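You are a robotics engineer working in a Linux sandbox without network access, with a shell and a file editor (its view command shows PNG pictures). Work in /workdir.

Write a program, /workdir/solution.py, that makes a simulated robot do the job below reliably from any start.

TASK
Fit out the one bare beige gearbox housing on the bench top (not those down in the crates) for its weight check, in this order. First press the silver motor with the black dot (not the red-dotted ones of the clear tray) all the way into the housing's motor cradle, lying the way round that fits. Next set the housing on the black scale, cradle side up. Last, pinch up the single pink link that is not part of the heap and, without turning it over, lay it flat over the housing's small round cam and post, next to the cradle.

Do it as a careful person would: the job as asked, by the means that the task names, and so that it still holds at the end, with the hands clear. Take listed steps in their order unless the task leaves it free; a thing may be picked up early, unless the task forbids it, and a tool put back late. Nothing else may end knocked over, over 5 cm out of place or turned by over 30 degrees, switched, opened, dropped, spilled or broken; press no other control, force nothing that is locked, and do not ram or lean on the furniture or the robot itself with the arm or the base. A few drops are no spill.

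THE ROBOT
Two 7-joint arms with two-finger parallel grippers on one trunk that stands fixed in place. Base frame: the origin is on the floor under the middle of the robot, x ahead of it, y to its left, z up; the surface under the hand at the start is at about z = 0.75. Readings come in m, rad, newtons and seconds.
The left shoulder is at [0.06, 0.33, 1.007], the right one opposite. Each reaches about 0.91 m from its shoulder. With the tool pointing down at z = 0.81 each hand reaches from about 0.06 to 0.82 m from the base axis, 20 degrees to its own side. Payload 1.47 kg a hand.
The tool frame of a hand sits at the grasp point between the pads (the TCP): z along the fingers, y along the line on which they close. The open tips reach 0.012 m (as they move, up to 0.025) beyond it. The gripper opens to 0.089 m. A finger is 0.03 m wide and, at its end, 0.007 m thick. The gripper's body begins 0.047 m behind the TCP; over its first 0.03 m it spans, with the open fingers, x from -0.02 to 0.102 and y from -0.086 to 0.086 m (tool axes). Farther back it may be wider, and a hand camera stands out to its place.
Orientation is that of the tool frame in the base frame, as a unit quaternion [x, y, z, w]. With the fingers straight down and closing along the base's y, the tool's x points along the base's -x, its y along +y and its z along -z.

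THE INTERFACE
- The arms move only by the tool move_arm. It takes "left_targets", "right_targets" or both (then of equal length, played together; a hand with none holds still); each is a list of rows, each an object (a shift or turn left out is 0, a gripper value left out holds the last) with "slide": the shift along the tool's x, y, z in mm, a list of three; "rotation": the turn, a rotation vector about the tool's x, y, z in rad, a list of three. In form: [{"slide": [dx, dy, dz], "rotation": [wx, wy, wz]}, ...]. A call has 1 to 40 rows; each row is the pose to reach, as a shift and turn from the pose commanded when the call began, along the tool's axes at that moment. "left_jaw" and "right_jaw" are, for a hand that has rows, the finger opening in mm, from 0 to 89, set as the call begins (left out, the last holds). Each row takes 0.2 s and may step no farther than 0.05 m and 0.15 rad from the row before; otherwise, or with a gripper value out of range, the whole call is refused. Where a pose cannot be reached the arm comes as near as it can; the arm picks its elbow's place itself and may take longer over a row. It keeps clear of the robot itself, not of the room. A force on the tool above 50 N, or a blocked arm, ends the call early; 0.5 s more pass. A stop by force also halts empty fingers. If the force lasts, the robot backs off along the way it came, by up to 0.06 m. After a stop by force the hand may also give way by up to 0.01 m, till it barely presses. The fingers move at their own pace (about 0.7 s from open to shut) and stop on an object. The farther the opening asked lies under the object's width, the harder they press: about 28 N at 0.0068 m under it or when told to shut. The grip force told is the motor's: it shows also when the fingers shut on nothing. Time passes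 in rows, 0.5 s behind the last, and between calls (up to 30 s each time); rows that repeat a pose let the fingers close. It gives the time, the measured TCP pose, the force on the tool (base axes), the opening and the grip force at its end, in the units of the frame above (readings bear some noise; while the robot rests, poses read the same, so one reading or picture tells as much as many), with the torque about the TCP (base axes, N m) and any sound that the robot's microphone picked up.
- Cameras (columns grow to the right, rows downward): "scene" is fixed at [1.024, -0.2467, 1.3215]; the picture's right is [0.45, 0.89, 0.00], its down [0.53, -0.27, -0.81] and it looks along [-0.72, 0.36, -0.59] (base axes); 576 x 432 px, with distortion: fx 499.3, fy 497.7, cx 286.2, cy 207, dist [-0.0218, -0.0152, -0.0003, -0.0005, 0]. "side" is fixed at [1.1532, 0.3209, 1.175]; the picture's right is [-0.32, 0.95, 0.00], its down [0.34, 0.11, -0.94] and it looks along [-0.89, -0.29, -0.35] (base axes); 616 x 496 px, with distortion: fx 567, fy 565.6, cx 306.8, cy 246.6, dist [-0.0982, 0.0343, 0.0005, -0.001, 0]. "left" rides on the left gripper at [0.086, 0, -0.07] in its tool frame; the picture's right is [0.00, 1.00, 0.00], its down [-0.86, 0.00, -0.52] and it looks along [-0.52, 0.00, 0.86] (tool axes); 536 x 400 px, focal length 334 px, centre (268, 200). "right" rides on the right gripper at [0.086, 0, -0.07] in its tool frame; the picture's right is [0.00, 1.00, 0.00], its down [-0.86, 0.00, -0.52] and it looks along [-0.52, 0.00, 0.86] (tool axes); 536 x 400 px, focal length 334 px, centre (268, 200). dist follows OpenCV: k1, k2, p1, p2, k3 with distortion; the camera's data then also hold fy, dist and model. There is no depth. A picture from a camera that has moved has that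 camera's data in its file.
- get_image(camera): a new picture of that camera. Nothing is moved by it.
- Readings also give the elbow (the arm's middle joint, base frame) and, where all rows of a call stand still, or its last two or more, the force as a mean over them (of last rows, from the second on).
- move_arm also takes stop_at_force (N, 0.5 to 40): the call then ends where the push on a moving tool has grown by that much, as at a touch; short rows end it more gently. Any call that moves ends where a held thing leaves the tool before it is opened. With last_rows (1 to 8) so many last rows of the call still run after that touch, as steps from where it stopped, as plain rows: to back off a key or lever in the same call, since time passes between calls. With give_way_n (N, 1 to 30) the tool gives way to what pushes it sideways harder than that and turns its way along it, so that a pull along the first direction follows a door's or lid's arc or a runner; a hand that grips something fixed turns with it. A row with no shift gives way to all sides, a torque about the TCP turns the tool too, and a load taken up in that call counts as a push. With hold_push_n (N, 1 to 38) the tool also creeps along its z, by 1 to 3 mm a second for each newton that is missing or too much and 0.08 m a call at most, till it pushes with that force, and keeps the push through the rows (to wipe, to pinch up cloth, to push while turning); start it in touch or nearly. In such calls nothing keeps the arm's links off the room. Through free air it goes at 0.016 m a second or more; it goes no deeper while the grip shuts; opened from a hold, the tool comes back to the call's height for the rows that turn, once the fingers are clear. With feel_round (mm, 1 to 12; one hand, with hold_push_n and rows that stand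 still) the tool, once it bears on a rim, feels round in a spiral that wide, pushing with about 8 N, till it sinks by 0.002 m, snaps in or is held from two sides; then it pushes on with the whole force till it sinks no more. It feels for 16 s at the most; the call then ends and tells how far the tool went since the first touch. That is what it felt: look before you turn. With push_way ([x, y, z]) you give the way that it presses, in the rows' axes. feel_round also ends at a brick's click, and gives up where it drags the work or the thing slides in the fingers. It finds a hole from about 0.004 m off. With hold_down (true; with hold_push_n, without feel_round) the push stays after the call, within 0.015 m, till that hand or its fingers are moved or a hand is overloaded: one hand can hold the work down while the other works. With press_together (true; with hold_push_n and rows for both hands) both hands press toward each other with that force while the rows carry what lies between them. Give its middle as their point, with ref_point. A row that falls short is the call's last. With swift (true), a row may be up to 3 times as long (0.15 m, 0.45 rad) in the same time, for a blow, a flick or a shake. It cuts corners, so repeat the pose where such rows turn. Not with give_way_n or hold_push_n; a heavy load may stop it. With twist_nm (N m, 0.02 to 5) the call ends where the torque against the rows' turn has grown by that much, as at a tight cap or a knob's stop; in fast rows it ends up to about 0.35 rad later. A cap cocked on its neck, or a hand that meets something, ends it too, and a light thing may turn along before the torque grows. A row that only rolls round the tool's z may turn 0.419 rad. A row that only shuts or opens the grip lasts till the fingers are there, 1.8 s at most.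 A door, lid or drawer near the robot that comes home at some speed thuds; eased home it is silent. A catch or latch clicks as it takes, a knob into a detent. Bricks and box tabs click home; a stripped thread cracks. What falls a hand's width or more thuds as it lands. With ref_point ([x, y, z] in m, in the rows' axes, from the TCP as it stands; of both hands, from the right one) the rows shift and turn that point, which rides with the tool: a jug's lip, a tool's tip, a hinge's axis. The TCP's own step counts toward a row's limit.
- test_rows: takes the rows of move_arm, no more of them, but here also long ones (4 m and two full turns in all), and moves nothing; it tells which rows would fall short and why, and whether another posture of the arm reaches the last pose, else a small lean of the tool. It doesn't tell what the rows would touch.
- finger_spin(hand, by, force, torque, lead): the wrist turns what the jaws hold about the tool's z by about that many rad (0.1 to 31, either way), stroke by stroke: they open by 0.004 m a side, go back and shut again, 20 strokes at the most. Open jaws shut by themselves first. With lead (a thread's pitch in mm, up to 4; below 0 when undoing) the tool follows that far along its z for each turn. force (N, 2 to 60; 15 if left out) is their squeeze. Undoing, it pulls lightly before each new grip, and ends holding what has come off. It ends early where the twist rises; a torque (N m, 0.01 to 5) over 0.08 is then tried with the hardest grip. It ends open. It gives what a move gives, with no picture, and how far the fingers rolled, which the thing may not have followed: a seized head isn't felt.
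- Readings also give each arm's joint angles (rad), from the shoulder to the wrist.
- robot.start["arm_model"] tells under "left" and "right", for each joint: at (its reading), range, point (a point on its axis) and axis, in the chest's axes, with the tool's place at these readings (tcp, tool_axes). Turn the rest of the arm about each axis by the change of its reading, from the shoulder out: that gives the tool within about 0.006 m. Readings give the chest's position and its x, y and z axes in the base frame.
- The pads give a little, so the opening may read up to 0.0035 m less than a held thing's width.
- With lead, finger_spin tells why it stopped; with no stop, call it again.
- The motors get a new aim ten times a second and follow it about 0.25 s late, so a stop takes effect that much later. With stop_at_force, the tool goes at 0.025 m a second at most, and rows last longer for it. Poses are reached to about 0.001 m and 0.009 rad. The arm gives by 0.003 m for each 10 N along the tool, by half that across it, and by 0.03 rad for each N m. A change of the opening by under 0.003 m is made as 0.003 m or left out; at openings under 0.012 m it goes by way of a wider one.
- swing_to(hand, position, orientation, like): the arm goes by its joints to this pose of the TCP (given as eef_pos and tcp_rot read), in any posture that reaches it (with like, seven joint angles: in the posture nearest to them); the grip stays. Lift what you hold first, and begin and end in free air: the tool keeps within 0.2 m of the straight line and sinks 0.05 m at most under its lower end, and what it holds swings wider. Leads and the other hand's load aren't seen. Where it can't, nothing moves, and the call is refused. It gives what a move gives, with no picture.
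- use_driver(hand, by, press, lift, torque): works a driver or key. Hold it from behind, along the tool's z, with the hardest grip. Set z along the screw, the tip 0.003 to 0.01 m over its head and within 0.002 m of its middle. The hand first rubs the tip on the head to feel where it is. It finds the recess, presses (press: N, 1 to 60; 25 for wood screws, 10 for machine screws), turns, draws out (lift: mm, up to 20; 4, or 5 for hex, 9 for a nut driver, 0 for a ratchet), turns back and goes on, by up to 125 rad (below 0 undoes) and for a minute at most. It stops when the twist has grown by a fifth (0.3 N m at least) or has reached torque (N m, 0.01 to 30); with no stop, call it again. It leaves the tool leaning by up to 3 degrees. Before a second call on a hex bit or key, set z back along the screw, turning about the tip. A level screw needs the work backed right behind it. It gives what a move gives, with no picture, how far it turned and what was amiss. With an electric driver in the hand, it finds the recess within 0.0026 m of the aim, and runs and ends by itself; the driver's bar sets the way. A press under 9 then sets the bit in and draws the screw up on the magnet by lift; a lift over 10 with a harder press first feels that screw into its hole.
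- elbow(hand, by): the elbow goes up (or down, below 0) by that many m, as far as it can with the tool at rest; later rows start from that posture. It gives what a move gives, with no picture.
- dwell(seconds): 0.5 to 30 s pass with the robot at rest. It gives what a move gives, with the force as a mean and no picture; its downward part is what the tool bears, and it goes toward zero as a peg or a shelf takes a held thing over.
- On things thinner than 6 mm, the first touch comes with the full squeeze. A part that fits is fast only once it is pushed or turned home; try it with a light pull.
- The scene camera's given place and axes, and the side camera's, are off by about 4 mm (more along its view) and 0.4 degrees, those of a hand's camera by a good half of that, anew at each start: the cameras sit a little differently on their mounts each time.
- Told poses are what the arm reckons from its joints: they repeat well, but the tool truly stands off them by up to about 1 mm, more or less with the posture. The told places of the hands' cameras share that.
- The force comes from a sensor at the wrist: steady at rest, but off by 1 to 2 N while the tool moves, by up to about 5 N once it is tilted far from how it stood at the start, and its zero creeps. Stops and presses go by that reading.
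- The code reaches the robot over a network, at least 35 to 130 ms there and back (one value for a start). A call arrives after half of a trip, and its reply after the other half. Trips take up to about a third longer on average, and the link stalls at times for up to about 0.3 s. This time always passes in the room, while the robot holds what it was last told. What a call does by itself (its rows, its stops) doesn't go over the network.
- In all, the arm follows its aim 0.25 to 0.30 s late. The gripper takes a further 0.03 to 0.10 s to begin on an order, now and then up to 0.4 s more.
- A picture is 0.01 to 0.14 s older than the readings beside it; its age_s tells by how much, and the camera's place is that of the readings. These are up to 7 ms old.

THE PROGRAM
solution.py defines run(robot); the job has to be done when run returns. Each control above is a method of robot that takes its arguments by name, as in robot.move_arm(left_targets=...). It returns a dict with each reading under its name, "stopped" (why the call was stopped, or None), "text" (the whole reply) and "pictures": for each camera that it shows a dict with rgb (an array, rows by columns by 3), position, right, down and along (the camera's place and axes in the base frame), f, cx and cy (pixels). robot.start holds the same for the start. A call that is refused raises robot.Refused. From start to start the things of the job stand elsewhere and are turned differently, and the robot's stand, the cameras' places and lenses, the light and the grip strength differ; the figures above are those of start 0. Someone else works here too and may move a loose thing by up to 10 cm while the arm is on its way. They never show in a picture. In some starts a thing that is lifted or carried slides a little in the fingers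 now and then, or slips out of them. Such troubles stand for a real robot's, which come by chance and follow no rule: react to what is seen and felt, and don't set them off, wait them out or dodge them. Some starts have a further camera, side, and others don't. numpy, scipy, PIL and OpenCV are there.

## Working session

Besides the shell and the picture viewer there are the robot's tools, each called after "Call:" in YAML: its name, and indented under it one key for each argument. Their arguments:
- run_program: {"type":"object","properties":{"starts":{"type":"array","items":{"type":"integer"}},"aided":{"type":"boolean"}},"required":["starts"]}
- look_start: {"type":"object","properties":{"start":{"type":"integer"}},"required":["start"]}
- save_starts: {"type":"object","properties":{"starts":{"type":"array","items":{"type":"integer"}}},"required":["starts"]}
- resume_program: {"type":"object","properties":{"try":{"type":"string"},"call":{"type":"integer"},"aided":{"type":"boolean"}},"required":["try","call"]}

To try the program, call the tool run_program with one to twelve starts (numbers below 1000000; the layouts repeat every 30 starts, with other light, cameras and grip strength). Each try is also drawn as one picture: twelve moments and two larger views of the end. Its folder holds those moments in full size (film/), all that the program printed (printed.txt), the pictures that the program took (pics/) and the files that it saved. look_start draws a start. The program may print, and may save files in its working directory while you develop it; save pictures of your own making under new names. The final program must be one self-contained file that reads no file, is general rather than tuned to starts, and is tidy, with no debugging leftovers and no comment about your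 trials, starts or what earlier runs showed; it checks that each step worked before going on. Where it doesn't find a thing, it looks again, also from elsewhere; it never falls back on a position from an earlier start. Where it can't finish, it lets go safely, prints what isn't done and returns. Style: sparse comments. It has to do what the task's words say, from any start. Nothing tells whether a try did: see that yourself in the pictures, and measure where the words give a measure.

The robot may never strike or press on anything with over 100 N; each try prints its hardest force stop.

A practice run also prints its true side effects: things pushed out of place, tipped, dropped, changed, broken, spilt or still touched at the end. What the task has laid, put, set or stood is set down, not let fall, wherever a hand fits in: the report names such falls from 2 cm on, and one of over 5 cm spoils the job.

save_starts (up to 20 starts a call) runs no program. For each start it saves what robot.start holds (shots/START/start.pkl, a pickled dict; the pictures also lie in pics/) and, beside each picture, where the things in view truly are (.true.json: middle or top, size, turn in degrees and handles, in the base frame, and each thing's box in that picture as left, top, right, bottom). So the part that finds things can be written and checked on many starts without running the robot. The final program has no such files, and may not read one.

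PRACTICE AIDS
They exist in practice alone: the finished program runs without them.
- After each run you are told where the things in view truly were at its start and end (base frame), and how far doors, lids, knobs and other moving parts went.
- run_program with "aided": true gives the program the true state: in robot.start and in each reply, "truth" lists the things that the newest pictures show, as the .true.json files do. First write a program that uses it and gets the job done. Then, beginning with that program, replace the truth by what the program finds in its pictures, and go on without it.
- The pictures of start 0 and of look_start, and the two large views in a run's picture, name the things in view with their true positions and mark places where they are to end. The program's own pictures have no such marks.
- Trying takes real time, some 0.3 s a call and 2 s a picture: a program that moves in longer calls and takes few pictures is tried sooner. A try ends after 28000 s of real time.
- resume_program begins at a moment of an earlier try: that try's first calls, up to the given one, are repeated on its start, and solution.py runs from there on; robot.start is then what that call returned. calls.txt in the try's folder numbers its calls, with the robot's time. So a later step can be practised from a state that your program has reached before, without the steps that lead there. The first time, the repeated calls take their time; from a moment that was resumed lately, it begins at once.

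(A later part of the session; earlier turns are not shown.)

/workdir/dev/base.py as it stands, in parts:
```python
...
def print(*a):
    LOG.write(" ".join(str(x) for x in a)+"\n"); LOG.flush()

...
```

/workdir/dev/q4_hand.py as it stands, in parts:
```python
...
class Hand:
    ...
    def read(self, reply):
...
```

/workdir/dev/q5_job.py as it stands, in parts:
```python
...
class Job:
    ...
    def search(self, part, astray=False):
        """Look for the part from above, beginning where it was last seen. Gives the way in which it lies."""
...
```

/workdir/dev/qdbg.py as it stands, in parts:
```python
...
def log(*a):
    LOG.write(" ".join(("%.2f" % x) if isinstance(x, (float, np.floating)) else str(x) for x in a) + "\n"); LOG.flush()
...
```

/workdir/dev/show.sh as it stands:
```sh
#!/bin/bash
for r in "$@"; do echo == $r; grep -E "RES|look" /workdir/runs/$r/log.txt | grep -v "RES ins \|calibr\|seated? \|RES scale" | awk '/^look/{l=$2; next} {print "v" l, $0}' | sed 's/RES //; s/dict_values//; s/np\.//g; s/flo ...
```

Call:
run_program:
  starts: [42,44,45,46,47,48,49,50,52,53,54,55]

```text
start 42: the program ran to its end; ended at 203 s after 148 calls; force stops 0; side effects: none; picture: runs/035_start42/film.png
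truly, at the start (base frame, m): bare housing middle [0.404, 0.119, 0.761], turned 126.0 degrees; parts scale pan top [0.627, -0.12, 0.768], turned 90.0 degrees; crank link middle [0.429, -0.083, 0.752], turned 41.0 degrees; cam and post top [0.382, 0.121, 0.765], turned 126.0 degrees; rubber stamp middle [0.7, -0.27, 0.789], turned -180.0 degrees; parts scale middle [0.645, -0.12, 0.759], turned 90.0 degrees; ink pad middle [0.625, -0.375, 0.758], turned 90.0 degrees; parts scale tare button middle [0.731, -0.065, 0.769], slid to -0.0 (shut 0.0, open 0.002); contact arm middle [0.856, -0.15, 0.826], turned to 100.0 degrees (shut -4.0, open 100.0); black-dotted motor middle [0.493, 0.03, 0.757], turned 90.0 degrees; piece counter middle [0.8, -0.035, 0.759], turned 90.0 degrees; count key middle [0.818, -0.044, 0.768], slid to -0.0 (shut 0.0, open 0.002); reject dish middle [0.59, 0.085, 0.762], turned 90.0 degrees; motor tester plug middle [0.8, -0.45, 0.802], turned 90.0 degrees; zero key middle [0.818, -0.02, 0.768], slid to -0.0 (shut 0.0, open 0.002); motor tester cord middle [0.873, -0.348, 0.765]
truly, at the end (base frame, m): bare housing middle [0.628, -0.119, 0.779], turned 180.0 degrees; parts scale pan top [0.627, -0.12, 0.768], turned 90.0 degrees; crank link middle [0.614, -0.135, 0.785], turned 180.0 degrees; cam and post top [0.614, -0.134, 0.783], turned 180.0 degrees; black-dotted motor middle [0.644, -0.155, 0.777], turned 180.0 degrees; parts scale middle [0.645, -0.12, 0.759], turned 90.0 degrees; parts scale tare button middle [0.731, -0.065, 0.769], slid to -0.0 (shut 0.0, open 0.002); rubber stamp middle [0.7, -0.27, 0.789], turned -180.0 degrees; piece counter middle [0.8, -0.035, 0.759], turned 90.0 degrees; contact arm middle [0.856, -0.15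, 0.826], turned to 100.0 degrees (shut -4.0, open 100.0); count key middle [0.818, -0.044, 0.768], slid to -0.0 (shut 0.0, open 0.002); marker pen middle [0.66, 0.08, 0.759], turned 102.0 degrees; reject dish middle [0.59, 0.085, 0.762], turned 90.0 degrees; toy motor middle [0.777, 0.057, 0.772], turned 92.0 degrees; toy motor middle [0.776, 0.082, 0.772], turned 93.0 degrees; toy motor middle [0.82, 0.058, 0.772], turned 92.0 degrees
truly, parts that move: parts scale tare button slides from 0 (shut) to 2 (open) mm: -0 at the start, -0 to -0 on the way, -0 at the end; contact arm turns from -4 (shut) to 100 (open) degrees: 100 at the start, 100 to 100 on the way, 100 at the end; count key slides from 0 (shut) to 2 (open) mm: -0 at the start, -0 to -0 on the way, -0 at the end; zero key slides from 0 (shut) to 2 (open) mm: -0 at the start, -0 to -0 on the way, -0 at the end

start 44: the program ran to its end; ended at 220 s after 188 calls; force stops 0; side effects: none; picture: runs/035_start44/film.png
truly, at the start (base frame, m): bare housing middle [0.358, 0.223, 0.761], turned -143.0 degrees; parts scale pan top [0.577, -0.07, 0.768], turned 90.0 degrees; crank link middle [0.341, -0.059, 0.752], turned 120.0 degrees; cam and post top [0.356, 0.202, 0.765], turned -143.0 degrees; parts scale middle [0.595, -0.07, 0.759], turned 90.0 degrees; black-dotted motor middle [0.443, 0.08, 0.757], turned 90.0 degrees; parts scale tare button middle [0.681, -0.015, 0.769], slid to -0.0 (shut 0.0, open 0.002); reject dish middle [0.54, 0.135, 0.762], turned 90.0 degrees; rubber stamp middle [0.65, -0.22, 0.789], turned -180.0 degrees; marker pen middle [0.61, 0.13, 0.759], turned 102.0 degrees; toy motor middle [0.725, 0.182, 0.772], turned 92.0 degrees; ink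 pad middle [0.575, -0.325, 0.758], turned 90.0 degrees; toy motor middle [0.725, 0.156, 0.772], turned 91.0 degrees; piece counter middle [0.75, 0.015, 0.759], turned 90.0 degrees; toy motor middle [0.727, 0.107, 0.772], turned 92.0 degrees; contact arm middle [0.806, -0.1, 0.826], turned to 100.0 degrees (shut -4.0, open 100.0)
truly, at the end (base frame, m): bare housing middle [0.577, -0.07, 0.779], turned -180.0 degrees; parts scale pan top [0.577, -0.07, 0.768], turned 90.0 degrees; crank link middle [0.563, -0.086, 0.785], turned 179.0 degrees; cam and post top [0.563, -0.085, 0.783], turned -180.0 degrees; black-dotted motor middle [0.593, -0.106, 0.777], turned -180.0 degrees; parts scale middle [0.595, -0.07, 0.759], turned 90.0 degrees; parts scale tare button middle [0.681, -0.015, 0.769], slid to -0.0 (shut 0.0, open 0.002); rubber stamp middle [0.65, -0.22, 0.789], turned -180.0 degrees; piece counter middle [0.75, 0.015, 0.759], turned 90.0 degrees; contact arm middle [0.806, -0.1, 0.826], turned to 100.0 degrees (shut -4.0, open 100.0); count key middle [0.768, 0.006, 0.768], slid to -0.0 (shut 0.0, open 0.002); marker pen middle [0.61, 0.13, 0.759], turned 102.0 degrees; reject dish middle [0.54, 0.135, 0.762], turned 90.0 degrees; zero key middle [0.768, 0.03, 0.768], slid to -0.0 (shut 0.0, open 0.002); toy motor middle [0.727, 0.107, 0.772], turned 92.0 degrees; toy motor middle [0.726, 0.132, 0.772], turned 93.0 degrees
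truly, parts that move: parts scale tare button slides from 0 (shut) to 2 (open) mm: -0 at the start, -0 to -0 on the way, -0 at the end; contact arm turns from -4 (shut) to 100 (open) degrees: 100 at the start, 100 to 100 on the way, 100 at the end; count key slides from 0 (shut) to 2 (open) mm: -0 at the start, -0 to -0 on the way, -0 at the end; zero key slides from 0 (shut) to 2 (open) mm: -0 at the start, -0 to -0 on the way, -0 at the end

start 45: the program ran to its end; ended at 220 s after 185 calls; force stops 0; side effects: none; picture: runs/035_start45/film.png
truly, at the start (base frame, m): bare housing middle [0.402, 0.115, 0.761], turned 63.0 degrees; parts scale pan top [0.627, -0.12, 0.768], turned 90.0 degrees; crank link middle [0.385, -0.104, 0.752], turned -23.0 degrees; cam and post top [0.395, 0.135, 0.765], turned 63.0 degrees; reject dish middle [0.59, 0.085, 0.762], turned 90.0 degrees; marker pen middle [0.66, 0.08, 0.759], turned 102.0 degrees; toy motor middle [0.775, 0.132, 0.772], turned 92.0 degrees; toy motor middle [0.775, 0.107, 0.772], turned 91.0 degrees; toy motor middle [0.817, 0.158, 0.772], turned 91.0 degrees; toy motor middle [0.776, 0.082, 0.772], turned 93.0 degrees; toy motor middle [0.818, 0.133, 0.772], turned 92.0 degrees; toy motor middle [0.777, 0.057, 0.772], turned 92.0 degrees; toy motor middle [0.818, 0.108, 0.772], turned 91.0 degrees; black-dotted motor middle [0.493, 0.03, 0.757], turned 90.0 degrees; toy motor middle [0.819, 0.083, 0.772], turned 93.0 degrees; toy motor middle [0.859, 0.184, 0.772], turned 91.0 degrees
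truly, at the end (base frame, m): bare housing middle [0.628, -0.119, 0.779], turned -180.0 degrees; parts scale pan top [0.627, -0.12, 0.768], turned 90.0 degrees; crank link middle [0.614, -0.136, 0.785], turned -179.0 degrees; cam and post top [0.613, -0.135, 0.783], turned -180.0 degrees; black-dotted motor middle [0.643, -0.155, 0.777], turned -180.0 degrees; parts scale middle [0.645, -0.12, 0.759], turned 90.0 degrees; parts scale tare button middle [0.731, -0.065, 0.769], slid to -0.0 (shut 0.0, open 0.002); rubber stamp middle [0.7, -0.27, 0.789], turned -180.0 degrees; piece counter middle [0.8, -0.035, 0.759], turned 90.0 degrees; contact arm middle [0.856, -0.15, 0.826], turned to 100.0 degrees (shut -4.0, open 100.0); count key middle [0.818, -0.044, 0.768], slid to -0.0 (shut 0.0, open 0.002); marker pen middle [0.66, 0.08, 0.759], turned 102.0 degrees; reject dish middle [0.59, 0.085, 0.762], turned 90.0 degrees; zero key middle [0.818, -0.02, 0.768], slid to -0.0 (shut 0.0, open 0.002); toy motor middle [0.777, 0.057, 0.772], turned 92.0 degrees; toy motor middle [0.776, 0.082, 0.772], turned 93.0 degrees
truly, parts that move: parts scale tare button slides from 0 (shut) to 2 (open) mm: -0 at the start, -0 to -0 on the way, -0 at the end; contact arm turns from -4 (shut) to 100 (open) degrees: 100 at the start, 100 to 100 on the way, 100 at the end; count key slides from 0 (shut) to 2 (open) mm: -0 at the start, -0 to -0 on the way, -0 at the end; zero key slides from 0 (shut) to 2 (open) mm: -0 at the start, -0 to -0 on the way, -0 at the end

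start 46: the program ran to its end; ended at 217 s after 169 calls; force stops 0; side effects: none; picture: runs/035_start46/film.png
truly, at the start (base frame, m): bare housing middle [0.318, 0.12, 0.761], turned 56.0 degrees; parts scale pan top [0.577, -0.17, 0.768], turned 90.0 degrees; crank link middle [0.395, -0.132, 0.752], turned -164.0 degrees; cam and post top [0.313, 0.141, 0.765], turned 56.0 degrees; parts scale middle [0.595, -0.17, 0.759], turned 90.0 degrees; black-dotted motor middle [0.443, -0.02, 0.757], turned 90.0 degrees; reject dish middle [0.54, 0.035, 0.762], turned 90.0 degrees; rubber stamp middle [0.65, -0.32, 0.789], turned -180.0 degrees; marker pen middle [0.61, 0.03, 0.759], turned 102.0 degrees; parts scale tare button middle [0.681, -0.115, 0.769], slid to -0.0 (shut 0.0, open 0.002); ink pad middle [0.575, -0.425, 0.758], turned 90.0 degrees; toy motor middle [0.725, 0.082, 0.772], turned 92.0 degrees; toy motor middle [0.725, 0.056, 0.772], turned 91.0 degrees; toy motor middle [0.726, 0.032, 0.772], turned 93.0 degrees
truly, at the end (base frame, m): bare housing middle [0.577, -0.169, 0.779], turned 180.0 degrees; parts scale pan top [0.577, -0.17, 0.768], turned 90.0 degrees; crank link middle [0.564, -0.185, 0.785], turned -180.0 degrees; cam and post top [0.563, -0.184, 0.783], turned 180.0 degrees; black-dotted motor middle [0.593, -0.205, 0.777], turned 180.0 degrees; parts scale middle [0.595, -0.17, 0.759], turned 90.0 degrees; parts scale tare button middle [0.681, -0.115, 0.769], slid to -0.0 (shut 0.0, open 0.002); rubber stamp middle [0.65, -0.32, 0.789], turned -180.0 degrees; piece counter middle [0.75, -0.085, 0.759], turned 90.0 degrees; contact arm middle [0.806, -0.2, 0.826], turned to 100.0 degrees (shut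 -4.0, open 100.0); count key middle [0.768, -0.094, 0.768], slid to -0.0 (shut 0.0, open 0.002); marker pen middle [0.61, 0.03, 0.759], turned 102.0 degrees; reject dish middle [0.54, 0.035, 0.762], turned 90.0 degrees; zero key middle [0.768, -0.07, 0.768], slid to -0.0 (shut 0.0, open 0.002); toy motor middle [0.727, 0.007, 0.772], turned 92.0 degrees; toy motor middle [0.726, 0.032, 0.772], turned 93.0 degrees
truly, parts that move: parts scale tare button slides from 0 (shut) to 2 (open) mm: -0 at the start, -0 to -0 on the way, -0 at the end; count key slides from 0 (shut) to 2 (open) mm: -0 at the start, -0 to -0 on the way, -0 at the end; contact arm turns from -4 (shut) to 100 (open) degrees: 100 at the start, 100 to 100 on the way, 100 at the end; zero key slides from 0 (shut) to 2 (open) mm: -0 at the start, -0 to -0 on the way, -0 at the end

start 47: the program ran to its end; ended at 216 s after 197 calls; force stops 0; side effects: none; picture: runs/035_start47/film.png
truly, at the start (base frame, m): bare housing middle [0.303, 0.168, 0.761], turned -141.0 degrees; parts scale pan top [0.577, -0.12, 0.768], turned 90.0 degrees; crank link middle [0.361, -0.042, 0.752], turned -57.0 degrees; cam and post top [0.301, 0.146, 0.765], turned -141.0 degrees; parts scale middle [0.595, -0.12, 0.759], turned 90.0 degrees; black-dotted motor middle [0.443, 0.03, 0.757], turned 90.0 degrees; reject dish middle [0.54, 0.085, 0.762], turned 90.0 degrees; parts scale tare button middle [0.681, -0.065, 0.769], slid to -0.0 (shut 0.0, open 0.002); rubber stamp middle [0.65, -0.27, 0.789], turned -180.0 degrees; marker pen middle [0.61, 0.08, 0.759], turned 102.0 degrees; ink pad middle [0.575, -0.375, 0.758], turned 90.0 degrees; toy motor middle [0.725, 0.131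, 0.772], turned 92.0 degrees; piece counter middle [0.75, -0.035, 0.759], turned 90.0 degrees; toy motor middle [0.727, 0.056, 0.772], turned 91.0 degrees; contact arm middle [0.806, -0.15, 0.826], turned to 100.0 degrees (shut -4.0, open 100.0); toy motor middle [0.725, 0.106, 0.772], turned 91.0 degrees
truly, at the end (base frame, m): bare housing middle [0.577, -0.121, 0.779], turned -180.0 degrees; parts scale pan top [0.577, -0.12, 0.768], turned 90.0 degrees; crank link middle [0.563, -0.137, 0.785], turned -179.0 degrees; cam and post top [0.562, -0.136, 0.783], turned -180.0 degrees; black-dotted motor middle [0.592, -0.157, 0.777], turned -180.0 degrees; parts scale middle [0.595, -0.12, 0.759], turned 90.0 degrees; parts scale tare button middle [0.681, -0.065, 0.769], slid to -0.0 (shut 0.0, open 0.002); rubber stamp middle [0.65, -0.27, 0.789], turned -180.0 degrees; piece counter middle [0.75, -0.035, 0.759], turned 90.0 degrees; count key middle [0.768, -0.044, 0.768], slid to -0.0 (shut 0.0, open 0.002); marker pen middle [0.61, 0.08, 0.759], turned 102.0 degrees; reject dish middle [0.54, 0.085, 0.762], turned 90.0 degrees; zero key middle [0.768, -0.02, 0.768], slid to -0.0 (shut 0.0, open 0.002); toy motor middle [0.727, 0.056, 0.772], turned 91.0 degrees; toy motor middle [0.726, 0.081, 0.772], turned 92.0 degrees; toy motor middle [0.77, 0.057, 0.772], turned 91.0 degrees
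truly, parts that move: parts scale tare button slides from 0 (shut) to 2 (open) mm: -0 at the start, -0 to -0 on the way, -0 at the end; contact arm turns from -4 (shut) to 100 (open) degrees: 100 at the start, 100 to 100 on the way, 100 at the end; count key slides from 0 (shut) to 2 (open) mm: -0 at the start, -0 to -0 on the way, -0 at the end; zero key slides from 0 (shut) to 2 (open) mm: -0 at the start, -0 to -0 on the way, -0 at the end

start 48: the program ran to its end; ended at 232 s after 187 calls; force stops 0; side effects: none; picture: runs/035_start48/film.png
truly, at the start (base frame, m): bare housing middle [0.369, 0.132, 0.761], turned 39.0 degrees; parts scale pan top [0.627, -0.12, 0.768], turned 90.0 degrees; crank link middle [0.445, -0.087, 0.752], turned -11.0 degrees; cam and post top [0.371, 0.154, 0.765], turned 39.0 degrees; parts scale middle [0.645, -0.12, 0.759], turned 90.0 degrees; rubber stamp middle [0.7, -0.27, 0.789], turned -180.0 degrees; ink pad middle [0.625, -0.375, 0.758], turned 90.0 degrees; black-dotted motor middle [0.493, 0.03, 0.757], turned 90.0 degrees; reject dish middle [0.59, 0.085, 0.762], turned 90.0 degrees; parts scale tare button middle [0.731, -0.065, 0.769], slid to -0.0 (shut 0.0, open 0.002); marker pen middle [0.66, 0.08, 0.759], turned 102.0 degrees; contact arm middle [0.856, -0.15, 0.826], turned to 100.0 degrees (shut -4.0, open 100.0); motor tester plug middle [0.8, -0.45, 0.802], turned 90.0 degrees; piece counter middle [0.8, -0.035, 0.759], turned 90.0 degrees; count key middle [0.818, -0.044, 0.768], slid to -0.0 (shut 0.0, open 0.002); zero key middle [0.818, -0.02, 0.768], slid to -0.0 (shut 0.0, open 0.002)
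truly, at the end (base frame, m): bare housing middle [0.627, -0.119, 0.779], turned -180.0 degrees; parts scale pan top [0.627, -0.12, 0.768], turned 90.0 degrees; crank link middle [0.613, -0.135, 0.785], turned -180.0 degrees; cam and post top [0.612, -0.134, 0.783], turned -180.0 degrees; black-dotted motor middle [0.643, -0.154, 0.777], turned -180.0 degrees; parts scale middle [0.645, -0.12, 0.759], turned 90.0 degrees; parts scale tare button middle [0.731, -0.065, 0.769], slid to -0.0 (shut 0.0, open 0.002); rubber stamp middle [0.7, -0.27, 0.789], turned -180.0 degrees; piece counter middle [0.8, -0.035, 0.759], turned 90.0 degrees; contact arm middle [0.856, -0.15, 0.826], turned to 100.0 degrees (shut -4.0, open 100.0); count key middle [0.818, -0.044, 0.768], slid to -0.0 (shut 0.0, open 0.002); marker pen middle [0.66, 0.08, 0.759], turned 102.0 degrees; reject dish middle [0.59, 0.085, 0.762], turned 90.0 degrees; zero key middle [0.818, -0.02, 0.768], slid to -0.0 (shut 0.0, open 0.002); toy motor middle [0.777, 0.056, 0.772], turned 91.0 degrees; toy motor middle [0.776, 0.081, 0.772], turned 92.0 degrees
truly, parts that move: parts scale tare button slides from 0 (shut) to 2 (open) mm: -0 at the start, -0 to -0 on the way, -0 at the end; contact arm turns from -4 (shut) to 100 (open) degrees: 100 at the start, 100 to 100 on the way, 100 at the end; count key slides from 0 (shut) to 2 (open) mm: -0 at the start, -0 to -0 on the way, -0 at the end; zero key slides from 0 (shut) to 2 (open) mm: -0 at the start, -0 to -0 on the way, -0 at the end
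Trying again: the housing shifted in the fingers

start 49: the program ran to its end; ended at 262 s after 229 calls; force stops 0; side effects: none; picture: runs/035_start49/film.png
truly, at the start (base frame, m): bare housing middle [0.339, 0.144, 0.761], turned -113.0 degrees; parts scale pan top [0.577, -0.17, 0.768], turned 90.0 degrees; crank link middle [0.45, -0.155, 0.752], turned 110.0 degrees; cam and post top [0.347, 0.125, 0.765], turned -113.0 degrees; rubber stamp middle [0.65, -0.32, 0.789], turned -180.0 degrees; parts scale middle [0.595, -0.17, 0.759], turned 90.0 degrees; ink pad middle [0.575, -0.425, 0.758], turned 90.0 degrees; parts scale tare button middle [0.681, -0.115, 0.769], slid to -0.0 (shut 0.0, open 0.002); contact arm middle [0.806, -0.2, 0.826], turned to 100.0 degrees (shut -4.0, open 100.0); black-dotted motor middle [0.443, -0.02, 0.757], turned 90.0 degrees; piece counter middle [0.75, -0.085, 0.759], turned 90.0 degrees; count key middle [0.768, -0.094, 0.768], slid to -0.0 (shut 0.0, open 0.002); zero key middle [0.768, -0.07, 0.768], slid to -0.0 (shut 0.0, open 0.002); motor tester plug middle [0.75, -0.5, 0.802], turned 90.0 degrees; reject dish middle [0.54, 0.035, 0.762], turned 90.0 degrees; marker pen middle [0.61, 0.03, 0.759], turned 102.0 degrees
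truly, at the end (base frame, m): bare housing middle [0.577, -0.169, 0.779], turned -180.0 degrees; parts scale pan top [0.577, -0.17, 0.768], turned 90.0 degrees; crank link middle [0.563, -0.185, 0.785], turned 180.0 degrees; cam and post top [0.562, -0.185, 0.783], turned -180.0 degrees; black-dotted motor middle [0.592, -0.205, 0.777], turned -180.0 degrees; parts scale middle [0.595, -0.17, 0.759], turned 90.0 degrees; parts scale tare button middle [0.681, -0.115, 0.769], slid to -0.0 (shut 0.0, open 0.002); rubber stamp middle [0.65, -0.32, 0.789], turned -180.0 degrees; piece counter middle [0.75, -0.085, 0.759], turned 90.0 degrees; contact arm middle [0.806, -0.2, 0.826], turned to 100.0 degrees (shut -4.0, open 100.0); count key middle [0.768, -0.094, 0.768], slid to -0.0 (shut 0.0, open 0.002); marker pen middle [0.61, 0.03, 0.759], turned 102.0 degrees; reject dish middle [0.54, 0.035, 0.762], turned 90.0 degrees; zero key middle [0.768, -0.07, 0.768], slid to -0.0 (shut 0.0, open 0.002); toy motor middle [0.727, 0.007, 0.772], turned 92.0 degrees; toy motor middle [0.726, 0.032, 0.772], turned 93.0 degrees
truly, parts that move: parts scale tare button slides from 0 (shut) to 2 (open) mm: -0 at the start, -0 to -0 on the way, -0 at the end; contact arm turns from -4 (shut) to 100 (open) degrees: 100 at the start, 100 to 100 on the way, 100 at the end; count key slides from 0 (shut) to 2 (open) mm: -0 at the start, -0 to -0 on the way, -0 at the end; zero key slides from 0 (shut) to 2 (open) mm: -0 at the start, -0 to -0 on the way, -0 at the end

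start 50: the program ran to its end; ended at 193 s after 148 calls; force stops 0; side effects: none; picture: runs/035_start50/film.png
truly, at the start (base frame, m): bare housing middle [0.348, 0.082, 0.761], turned 72.0 degrees; parts scale pan top [0.577, -0.17, 0.768], turned 90.0 degrees; crank link middle [0.447, -0.09, 0.752], turned 82.0 degrees; cam and post top [0.337, 0.101, 0.765], turned 72.0 degrees; parts scale middle [0.595, -0.17, 0.759], turned 90.0 degrees; rubber stamp middle [0.65, -0.32, 0.789], turned -180.0 degrees; reject dish middle [0.54, 0.035, 0.762], turned 90.0 degrees; marker pen middle [0.61, 0.03, 0.759], turned 102.0 degrees; parts scale tare button middle [0.681, -0.115, 0.769], slid to -0.0 (shut 0.0, open 0.002); toy motor middle [0.725, 0.082, 0.772], turned 92.0 degrees; contact arm middle [0.806, -0.2, 0.826], turned to 100.0 degrees (shut -4.0, open 100.0); toy motor middle [0.725, 0.056, 0.772], turned 91.0 degrees; ink pad middle [0.575, -0.425, 0.758], turned 90.0 degrees; toy motor middle [0.726, 0.032, 0.772], turned 93.0 degrees; black-dotted motor middle [0.443, -0.02, 0.757], turned 90.0 degrees; toy motor middle [0.767, 0.108, 0.772], turned 91.0 degrees
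truly, at the end (base frame, m): bare housing middle [0.577, -0.169, 0.779], turned -180.0 degrees; parts scale pan top [0.577, -0.17, 0.768], turned 90.0 degrees; crank link middle [0.563, -0.185, 0.785], turned -180.0 degrees; cam and post top [0.562, -0.184, 0.783], turned -180.0 degrees; black-dotted motor middle [0.593, -0.205, 0.777], turned -180.0 degrees; parts scale middle [0.595, -0.17, 0.759], turned 90.0 degrees; parts scale tare button middle [0.681, -0.115, 0.769], slid to -0.0 (shut 0.0, open 0.002); rubber stamp middle [0.65, -0.32, 0.789], turned -180.0 degrees; piece counter middle [0.75, -0.085, 0.759], turned 90.0 degrees; contact arm middle [0.806, -0.2, 0.826], turned to 100.0 degrees (shut -4.0, open 100.0); count key middle [0.768, -0.094, 0.768], slid to -0.0 (shut 0.0, open 0.002); marker pen middle [0.61, 0.03, 0.759], turned 102.0 degrees; reject dish middle [0.54, 0.035, 0.762], turned 90.0 degrees; zero key middle [0.768, -0.07, 0.768], slid to -0.0 (shut 0.0, open 0.002); toy motor middle [0.727, 0.007, 0.772], turned 92.0 degrees; toy motor middle [0.726, 0.032, 0.772], turned 93.0 degrees
truly, parts that move: parts scale tare button slides from 0 (shut) to 2 (open) mm: -0 at the start, -0 to -0 on the way, -0 at the end; contact arm turns from -4 (shut) to 100 (open) degrees: 100 at the start, 100 to 100 on the way, 100 at the end; count key slides from 0 (shut) to 2 (open) mm: -0 at the start, -0 to -0 on the way, -0 at the end; zero key slides from 0 (shut) to 2 (open) mm: -0 at the start, -0 to -0 on the way, -0 at the end

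start 52: the program ran to its end; ended at 228 s after 184 calls; force stops 0; side effects: none; picture: runs/035_start52/film.png
truly, at the start (base frame, m): bare housing middle [0.368, 0.184, 0.761], turned 106.0 degrees; parts scale pan top [0.577, -0.17, 0.768], turned 90.0 degrees; crank link middle [0.403, -0.113, 0.752], turned 116.0 degrees; cam and post top [0.349, 0.194, 0.765], turned 106.0 degrees; rubber stamp middle [0.65, -0.32, 0.789], turned -180.0 degrees; parts scale middle [0.595, -0.17, 0.759], turned 90.0 degrees; parts scale tare button middle [0.681, -0.115, 0.769], slid to -0.0 (shut 0.0, open 0.002); contact arm middle [0.806, -0.2, 0.826], turned to 100.0 degrees (shut -4.0, open 100.0); ink pad middle [0.575, -0.425, 0.758], turned 90.0 degrees; count key middle [0.768, -0.094, 0.768], slid to -0.0 (shut 0.0, open 0.002); piece counter middle [0.75, -0.085, 0.759], turned 90.0 degrees; motor tester middle [0.85, -0.17, 0.781], turned 90.0 degrees; motor cover middle [0.682, 0.451, 0.756], turned 165.0 degrees; toy motor middle [0.727, 0.007, 0.772], turned 92.0 degrees; test key middle [0.878, -0.138, 0.786], slid to -0.0 (shut 0.0, open 0.002); motor tester cord middle [0.823, -0.398, 0.765]
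truly, at the end (base frame, m): bare housing middle [0.578, -0.168, 0.779], turned 180.0 degrees; parts scale pan top [0.577, -0.17, 0.768], turned 90.0 degrees; crank link middle [0.564, -0.185, 0.785], turned 180.0 degrees; cam and post top [0.564, -0.184, 0.783], turned 180.0 degrees; black-dotted motor middle [0.594, -0.204, 0.777], turned 180.0 degrees; parts scale middle [0.595, -0.17, 0.759], turned 90.0 degrees; parts scale tare button middle [0.681, -0.115, 0.769], slid to -0.0 (shut 0.0, open 0.002); rubber stamp middle [0.65, -0.32, 0.789], turned -180.0 degrees; piece counter middle [0.75, -0.085, 0.759], turned 90.0 degrees; contact arm middle [0.806, -0.2, 0.826], turned to 100.0 degrees (shut -4.0, open 100.0); count key middle [0.768, -0.094, 0.768], slid to -0.0 (shut 0.0, open 0.002); marker pen middle [0.61, 0.03, 0.759], turned 102.0 degrees; reject dish middle [0.54, 0.035, 0.762], turned 90.0 degrees; toy motor middle [0.727, 0.007, 0.772], turned 92.0 degrees; toy motor middle [0.726, 0.032, 0.772], turned 93.0 degrees; toy motor middle [0.77, 0.008, 0.772], turned 92.0 degrees
truly, parts that move: parts scale tare button slides from 0 (shut) to 2 (open) mm: -0 at the start, -0 to -0 on the way, -0 at the end; contact arm turns from -4 (shut) to 100 (open) degrees: 100 at the start, 100 to 100 on the way, 100 at the end; count key slides from 0 (shut) to 2 (open) mm: -0 at the start, -0 to -0 on the way, -0 at the end; test key slides from 0 (shut) to 2 (open) mm: -0 at the start, -0 to -0 on the way, -0 at the end; zero key slides from 0 (shut) to 2 (open) mm: -0 at the start, -0 to -0 on the way, -0 at the end
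Trying again: the housing shifted in the fingers

start 53: the program ran to its end; ended at 251 s after 198 calls; force stops 0; side effects: none; picture: runs/035_start53/film.png
truly, at the start (base frame, m): bare housing middle [0.349, 0.211, 0.761], turned 162.0 degrees; parts scale pan top [0.577, -0.17, 0.768], turned 90.0 degrees; crank link middle [0.34, -0.103, 0.752], turned -77.0 degrees; cam and post top [0.33, 0.201, 0.765], turned 162.0 degrees; black-dotted motor middle [0.443, -0.02, 0.757], turned 90.0 degrees; motor cover middle [0.682, 0.451, 0.756], turned 165.0 degrees; washer-head screw middle [0.582, 0.52, 0.756], turned -8.0 degrees; reject dish middle [0.54, 0.035, 0.762], turned 90.0 degrees; parts scale middle [0.595, -0.17, 0.759], turned 90.0 degrees; washer-head screw middle [0.612, 0.523, 0.756], turned -152.0 degrees; marker pen middle [0.61, 0.03, 0.759], turned 102.0 degrees; washer-head screw middle [0.607, 0.544, 0.756], turned -118.0 degrees; washer-head screw middle [0.601, 0.562, 0.756], turned -102.0 degrees; washer-head screw middle [0.621, 0.554, 0.756], turned 2.0 degrees; toy motor middle [0.725, 0.082, 0.772], turned 92.0 degrees; motor cover middle [0.7, 0.508, 0.756], turned 107.0 degrees
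truly, at the end (base frame, m): bare housing middle [0.577, -0.169, 0.779], turned -180.0 degrees; parts scale pan top [0.577, -0.17, 0.768], turned 90.0 degrees; crank link middle [0.563, -0.185, 0.785], turned -179.0 degrees; cam and post top [0.562, -0.184, 0.783], turned -180.0 degrees; black-dotted motor middle [0.592, -0.205, 0.777], turned -180.0 degrees; parts scale middle [0.595, -0.17, 0.759], turned 90.0 degrees; parts scale tare button middle [0.681, -0.115, 0.769], slid to -0.0 (shut 0.0, open 0.002); rubber stamp middle [0.65, -0.32, 0.789], turned -180.0 degrees; piece counter middle [0.75, -0.085, 0.759], turned 90.0 degrees; contact arm middle [0.806, -0.2, 0.826], turned to 100.0 degrees (shut -4.0, open 100.0); count key middle [0.768, -0.094, 0.768], slid to -0.0 (shut 0.0, open 0.002); marker pen middle [0.61, 0.03, 0.759], turned 102.0 degrees; reject dish middle [0.54, 0.035, 0.762], turned 90.0 degrees; zero key middle [0.768, -0.07, 0.768], slid to -0.0 (shut 0.0, open 0.002); toy motor middle [0.727, 0.007, 0.772], turned 92.0 degrees; toy motor middle [0.726, 0.032, 0.772], turned 93.0 degrees
truly, parts that move: parts scale tare button slides from 0 (shut) to 2 (open) mm: -0 at the start, -0 to -0 on the way, -0 at the end; count key slides from 0 (shut) to 2 (open) mm: -0 at the start, -0 to -0 on the way, -0 at the end; contact arm turns from -4 (shut) to 100 (open) degrees: 100 at the start, 100 to 100 on the way, 100 at the end; zero key slides from 0 (shut) to 2 (open) mm: -0 at the start, -0 to -0 on the way, -0 at the end

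start 54: the program ran to its end; ended at 299 s after 196 calls; force stops 0; side effects: none; picture: runs/035_start54/film.png
truly, at the start (base frame, m): bare housing middle [0.29, 0.141, 0.761], turned 29.0 degrees; parts scale pan top [0.577, -0.12, 0.768], turned 90.0 degrees; crank link middle [0.436, -0.104, 0.752], turned -55.0 degrees; cam and post top [0.295, 0.162, 0.765], turned 29.0 degrees; reject dish middle [0.54, 0.085, 0.762], turned 90.0 degrees; marker pen middle [0.61, 0.08, 0.759], turned 102.0 degrees; black-dotted motor middle [0.443, 0.03, 0.757], turned 90.0 degrees; parts scale middle [0.595, -0.12, 0.759], turned 90.0 degrees; toy motor middle [0.725, 0.131, 0.772], turned 92.0 degrees; toy motor middle [0.725, 0.106, 0.772], turned 91.0 degrees; rubber stamp middle [0.65, -0.27, 0.789], turned -180.0 degrees; parts scale tare button middle [0.681, -0.065, 0.769], slid to -0.0 (shut 0.0, open 0.002); toy motor middle [0.726, 0.081, 0.772], turned 92.0 degrees; toy motor middle [0.767, 0.157, 0.772], turned 90.0 degrees; toy motor middle [0.768, 0.132, 0.772], turned 92.0 degrees; toy motor middle [0.727, 0.056, 0.772], turned 91.0 degrees
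truly, at the end (base frame, m): bare housing middle [0.577, -0.12, 0.779], turned 180.0 degrees; parts scale pan top [0.577, -0.12, 0.768], turned 90.0 degrees; crank link middle [0.563, -0.136, 0.785], turned 180.0 degrees; cam and post top [0.562, -0.135, 0.783], turned 180.0 degrees; black-dotted motor middle [0.592, -0.156, 0.777], turned 180.0 degrees; parts scale middle [0.595, -0.12, 0.759], turned 90.0 degrees; parts scale tare button middle [0.681, -0.065, 0.769], slid to -0.0 (shut 0.0, open 0.002); rubber stamp middle [0.65, -0.27, 0.789], turned -180.0 degrees; piece counter middle [0.75, -0.035, 0.759], turned 90.0 degrees; contact arm middle [0.806, -0.15, 0.826], turned to 100.0 degrees (shut -4.0, open 100.0); count key middle [0.768, -0.044, 0.768], slid to -0.0 (shut 0.0, open 0.002); marker pen middle [0.61, 0.08, 0.759], turned 102.0 degrees; reject dish middle [0.54, 0.085, 0.762], turned 90.0 degrees; zero key middle [0.768, -0.02, 0.768], slid to -0.0 (shut 0.0, open 0.002); toy motor middle [0.727, 0.056, 0.772], turned 91.0 degrees; toy motor middle [0.726, 0.081, 0.772], turned 92.0 degrees
truly, parts that move: parts scale tare button slides from 0 (shut) to 2 (open) mm: -0 at the start, -0 to -0 on the way, -0 at the end; contact arm turns from -4 (shut) to 100 (open) degrees: 100 at the start, 100 to 100 on the way, 100 at the end; count key slides from 0 (shut) to 2 (open) mm: -0 at the start, -0 to -0 on the way, -0 at the end; zero key slides from 0 (shut) to 2 (open) mm: -0 at the start, -0 to -0 on the way, -0 at the end
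Trying again: the motor left the fingers
Trying again: the housing shifted in the fingers

start 55: the program ran to its end; ended at 244 s after 203 calls; force stops 0; side effects: none; picture: runs/035_start55/film.png
truly, at the start (base frame, m): bare housing middle [0.452, 0.192, 0.761], turned 2.0 degrees; parts scale pan top [0.577, -0.07, 0.768], turned 90.0 degrees; crank link middle [0.414, 0.032, 0.752], turned -145.0 degrees; cam and post top [0.467, 0.208, 0.765], turned 2.0 degrees; reject dish middle [0.54, 0.135, 0.762], turned 90.0 degrees; parts scale middle [0.595, -0.07, 0.759], turned 90.0 degrees; black-dotted motor middle [0.443, 0.08, 0.757], turned 90.0 degrees; marker pen middle [0.61, 0.13, 0.759], turned 102.0 degrees; toy motor middle [0.725, 0.182, 0.772], turned 92.0 degrees; parts scale tare button middle [0.681, -0.015, 0.769], slid to -0.0 (shut 0.0, open 0.002); rubber stamp middle [0.65, -0.22, 0.789], turned -180.0 degrees; toy motor middle [0.725, 0.156, 0.772], turned 91.0 degrees; toy motor middle [0.726, 0.132, 0.772], turned 93.0 degrees; toy motor middle [0.767, 0.208, 0.772], turned 91.0 degrees; toy motor middle [0.768, 0.183, 0.772], turned 92.0 degrees; toy motor middle [0.727, 0.107, 0.772], turned 92.0 degrees
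truly, at the end (base frame, m): bare housing middle [0.578, -0.069, 0.779], turned -180.0 degrees; parts scale pan top [0.577, -0.07, 0.768], turned 90.0 degrees; crank link middle [0.565, -0.085, 0.785], turned -180.0 degrees; cam and post top [0.564, -0.084, 0.783], turned -180.0 degrees; black-dotted motor middle [0.594, -0.105, 0.777], turned -180.0 degrees; parts scale middle [0.595, -0.07, 0.759], turned 90.0 degrees; parts scale tare button middle [0.681, -0.015, 0.769], slid to -0.0 (shut 0.0, open 0.002); rubber stamp middle [0.65, -0.22, 0.789], turned -180.0 degrees; piece counter middle [0.75, 0.015, 0.759], turned 90.0 degrees; contact arm middle [0.806, -0.1, 0.826], turned to 100.0 degrees (shut -4.0, open 100.0); count key middle [0.768, 0.006, 0.768], slid to -0.0 (shut 0.0, open 0.002); marker pen middle [0.61, 0.13, 0.759], turned 102.0 degrees; reject dish middle [0.54, 0.135, 0.762], turned 90.0 degrees; zero key middle [0.768, 0.03, 0.768], slid to -0.0 (shut 0.0, open 0.002); toy motor middle [0.727, 0.107, 0.772], turned 92.0 degrees; toy motor middle [0.726, 0.132, 0.772], turned 93.0 degrees
truly, parts that move: parts scale tare button slides from 0 (shut) to 2 (open) mm: -0 at the start, -0 to -0 on the way, -0 at the end; contact arm turns from -4 (shut) to 100 (open) degrees: 100 at the start, 100 to 100 on the way, 100 at the end; count key slides from 0 (shut) to 2 (open) mm: -0 at the start, -0 to -0 on the way, -0 at the end; zero key slides from 0 (shut) to 2 (open) mm: -0 at the start, -0 to -0 on the way, -0 at the end
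```

```bash
cd /workdir/dev; cat > summ2.py <<'EOF'
import sys,glob,re
for pat in sys.argv[1:]:
  for d in sorted(glob.glob('/workdir/runs/'+pat)):
    L=open(d+'/log.txt').read().splitlines()
    seg=[]; cur=None
    for l in L:
        if l.startswith('RES picked'):
            cur=[l.split()[2],0,0,0.0,l.split()[-1]]; seg.append(cur)
        if l.startswith('RES ins ') and cur:
            cur[1]+=1; cur[2]+='CAUGHT' in l; cur[3]=max(cur[3],float(re.search(r'push (\S+)',l).group(1)))
    sp=[]
    for i,l in enumerate(L):
        if l.startswith('spot'):
            m=re.match(r'spot (\w+) \[ ?([\d.]*) *([\d.]*)',l); sp.append(m.group(1)[0]+m.group(2)[1:4])
    seated=[l for l in L if l.startswith('RES seated? link')][-1]
    print(d.split('/')[-1], ' '.join('%s(%s):%d/%d/%.0fN'%(s[0][0],s[4][1:],s[1],s[2],s[3]) for s in seg if s[0]!='housing'), '|',' '.join(sp), '|', re.sub(' +',' ',seated[17:]), 'unw' if any('unwound' in l for l in L) else '')
EOF
python summ2.py '035_*'; ./show.sh 035_start54 | cut -c1-120; grep -h "^hold" /workdir/runs/035_start48/log.txt | head -24 | tail -12
```

```text
035_start42 m(.85):6/0/0N l(.85):15/1/2N | s.98 h.86 m.68 m.94 s.99 l.85 | [ 0.27 0.63 0. 0.01 -0.27 -0.06] 0.75 
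035_start44 m(.93):18/1/2N l(.96):19/1/2N | s.99 h.93 m.92 s. l.92 l.96 | [ 0.07 0.72 0. -0.21 -0.29 -0.88] 0.81 
035_start45 m(.91):10/0/0N l(.95):25/2/3N | s.99 h.95 h.92 m.59 m.87 s.99 l.92 | [ 0.18 0.85 0. 0.28 -0.1 0.81] 0.80 
035_start46 m(.96):11/0/0N l(.93):19/2/2N | s.98 h.91 m.98 s.98 l l.97 | [-0.03 0.83 0. 0.15 -0.14 0.4 ] 0.78 
035_start47 m(.91):29/3/2N l(.83):16/1/2N | s.97 h.89 m.81 s.97 l.93 | [ 0.28 0.97 0. 0.27 -0.08 0.15] 0.76 
035_start48 m(.90):6/0/0N l(.93):25/2/2N | s.99 h.96 m.95 s.98 s.98 l.94 | [-0.03 0.64 0. 0.18 -0.3 0.34] 0.82 
035_start49 m(.81):47/7/5N l(.85):9/0/0N | s.99 h.82 m.54 m.95 s.98 l l.96 | [-0.09 0.25 0. 0.23 -0.15 -0.6 ] 0.83 unw
035_start50 m(.88):9/0/1N l(.91):11/0/0N | s.99 h.84 m.72 s.99 l.91 | [-0.13 0.77 0. 0.19 -0.01 -0.22] 0.83 
035_start52 m(.85):18/1/2N l(.86):11/0/0N | s.98 h.87 m.72 s.97 s.97 l.87 | [ 0.27 0.67 0. 0.23 -0.38 0. ] 0.79 
035_start53 m(.91):6/0/0N l(.92):31/3/2N | s. h.9 m. s.99 l.98 | [ 0.19 0.84 0. 0.04 -0.2 0.42] 0.77 
035_start54 m(.89):0/0/0N m(.89):6/0/0N l(.95):14/2/2N | s.95 h.93 m.67 m.68 m.53 m.87 m. s.96 s.98 l.93 | [ 0.01 0.71 0. 0.37 -0.18 0.53] 0.78 
035_start55 m(.97):18/2/2N l(.98):28/4/4N | s. h.92 m.96 s.99 l.96 | [ 0.07 0.84 0. 0.08 -0.21 0.23] 0.77 
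== 035_start54
v6 found Housing [290.43 140.54 750. 0. 0. 28.34] 0.01
v7 inspect [290.8 141.09 749.05 0.17 0.01 28.32] ([False, False_, False])
v11 found Motor [443.17 28.97 750. 0. 0. 90.05] 0.00
v13 picked motor 36.40 19.20 [ 0.24 -0.19 -0.58 0.01 -0.01 0.28] 0.89
v14 TROUBLE the motor left the fingers
v15 found Motor [396.33 105.86 750. 0. 0. 68.79] 0.00
v16 inspect [290.44 140.42 748.85 0.11 -0.02 28.3 ] ([False, False_, False])
v18 picked motor 36.40 20.60 [ 0.32 -0.22 -0.18 0.01 -0. -0.32] 0.89
v27 inspect [290.79 140.18 749.01 0.13 -0.03 28.29] ([False, False_, False])
v29 inspect [292.56 136.34 749.14 0.14 0.02 27.96] ([True_, False_, False])
v32 picked housing 52.00 19.50 [-0.07 0.37 0.7 -0.13 0.01 0.02] 0.76
v34 TROUBLE the housing shifted in the fingers
v35 inspect [388.2 7.76 748.93 -0.04 0.03 -52.99] ([True_, False_, False])
v38 picked housing 52.00 19.40 [-0.11 0.36 0.54 -0.09 0.03 0.14] 0.84
v42 inspect [ 576.44 -120.38 768.36 0.04 0.06 179.43] ([True_, True, False])
v43 found Link [ 434.11 -105.55 750. 0. 0. -54.59] 0.01
v45 picked link 29.20 19.70 [ 0.41 0.25 -0. 0.02 0. -0.86] 0.95
v63 inspect [ 576.36 -120.51 768.11 0.01 0.06 179.45] ([True_, True, True_])
hold [-0.05  0.07  0.   -0.    0.01 -0.14] 0.95
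hold [-0.07 -0.05  0.   -0.01 -0.   -0.14] 0.97
hold [ 0.09 -0.56  0.    0.   -0.01 -0.62] 0.89
hold [ 0.1  -0.55  0.   -0.   -0.01 -0.68] 0.93
hold [ 0.07 -0.56  0.    0.01 -0.01 -0.53] 0.91
hold [ 0.1  -0.59  0.    0.01 -0.01 -0.64] 0.91
hold [ 0.11 -0.57  0.    0.   -0.01 -0.66] 0.88
hold [ 0.06 -0.57  0.    0.   -0.01 -0.56] 0.89
hold [ 0.09 -0.59  0.    0.   -0.   -0.6 ] 0.91
hold [ 0.1  -0.56  0.    0.01 -0.   -0.66] 0.92
hold [ 0.1  -0.6  -0.    0.01 -0.   -0.48] 0.93
hold [ 0.14 -0.59  0.    0.   -0.01 -0.6 ] 0.90
```

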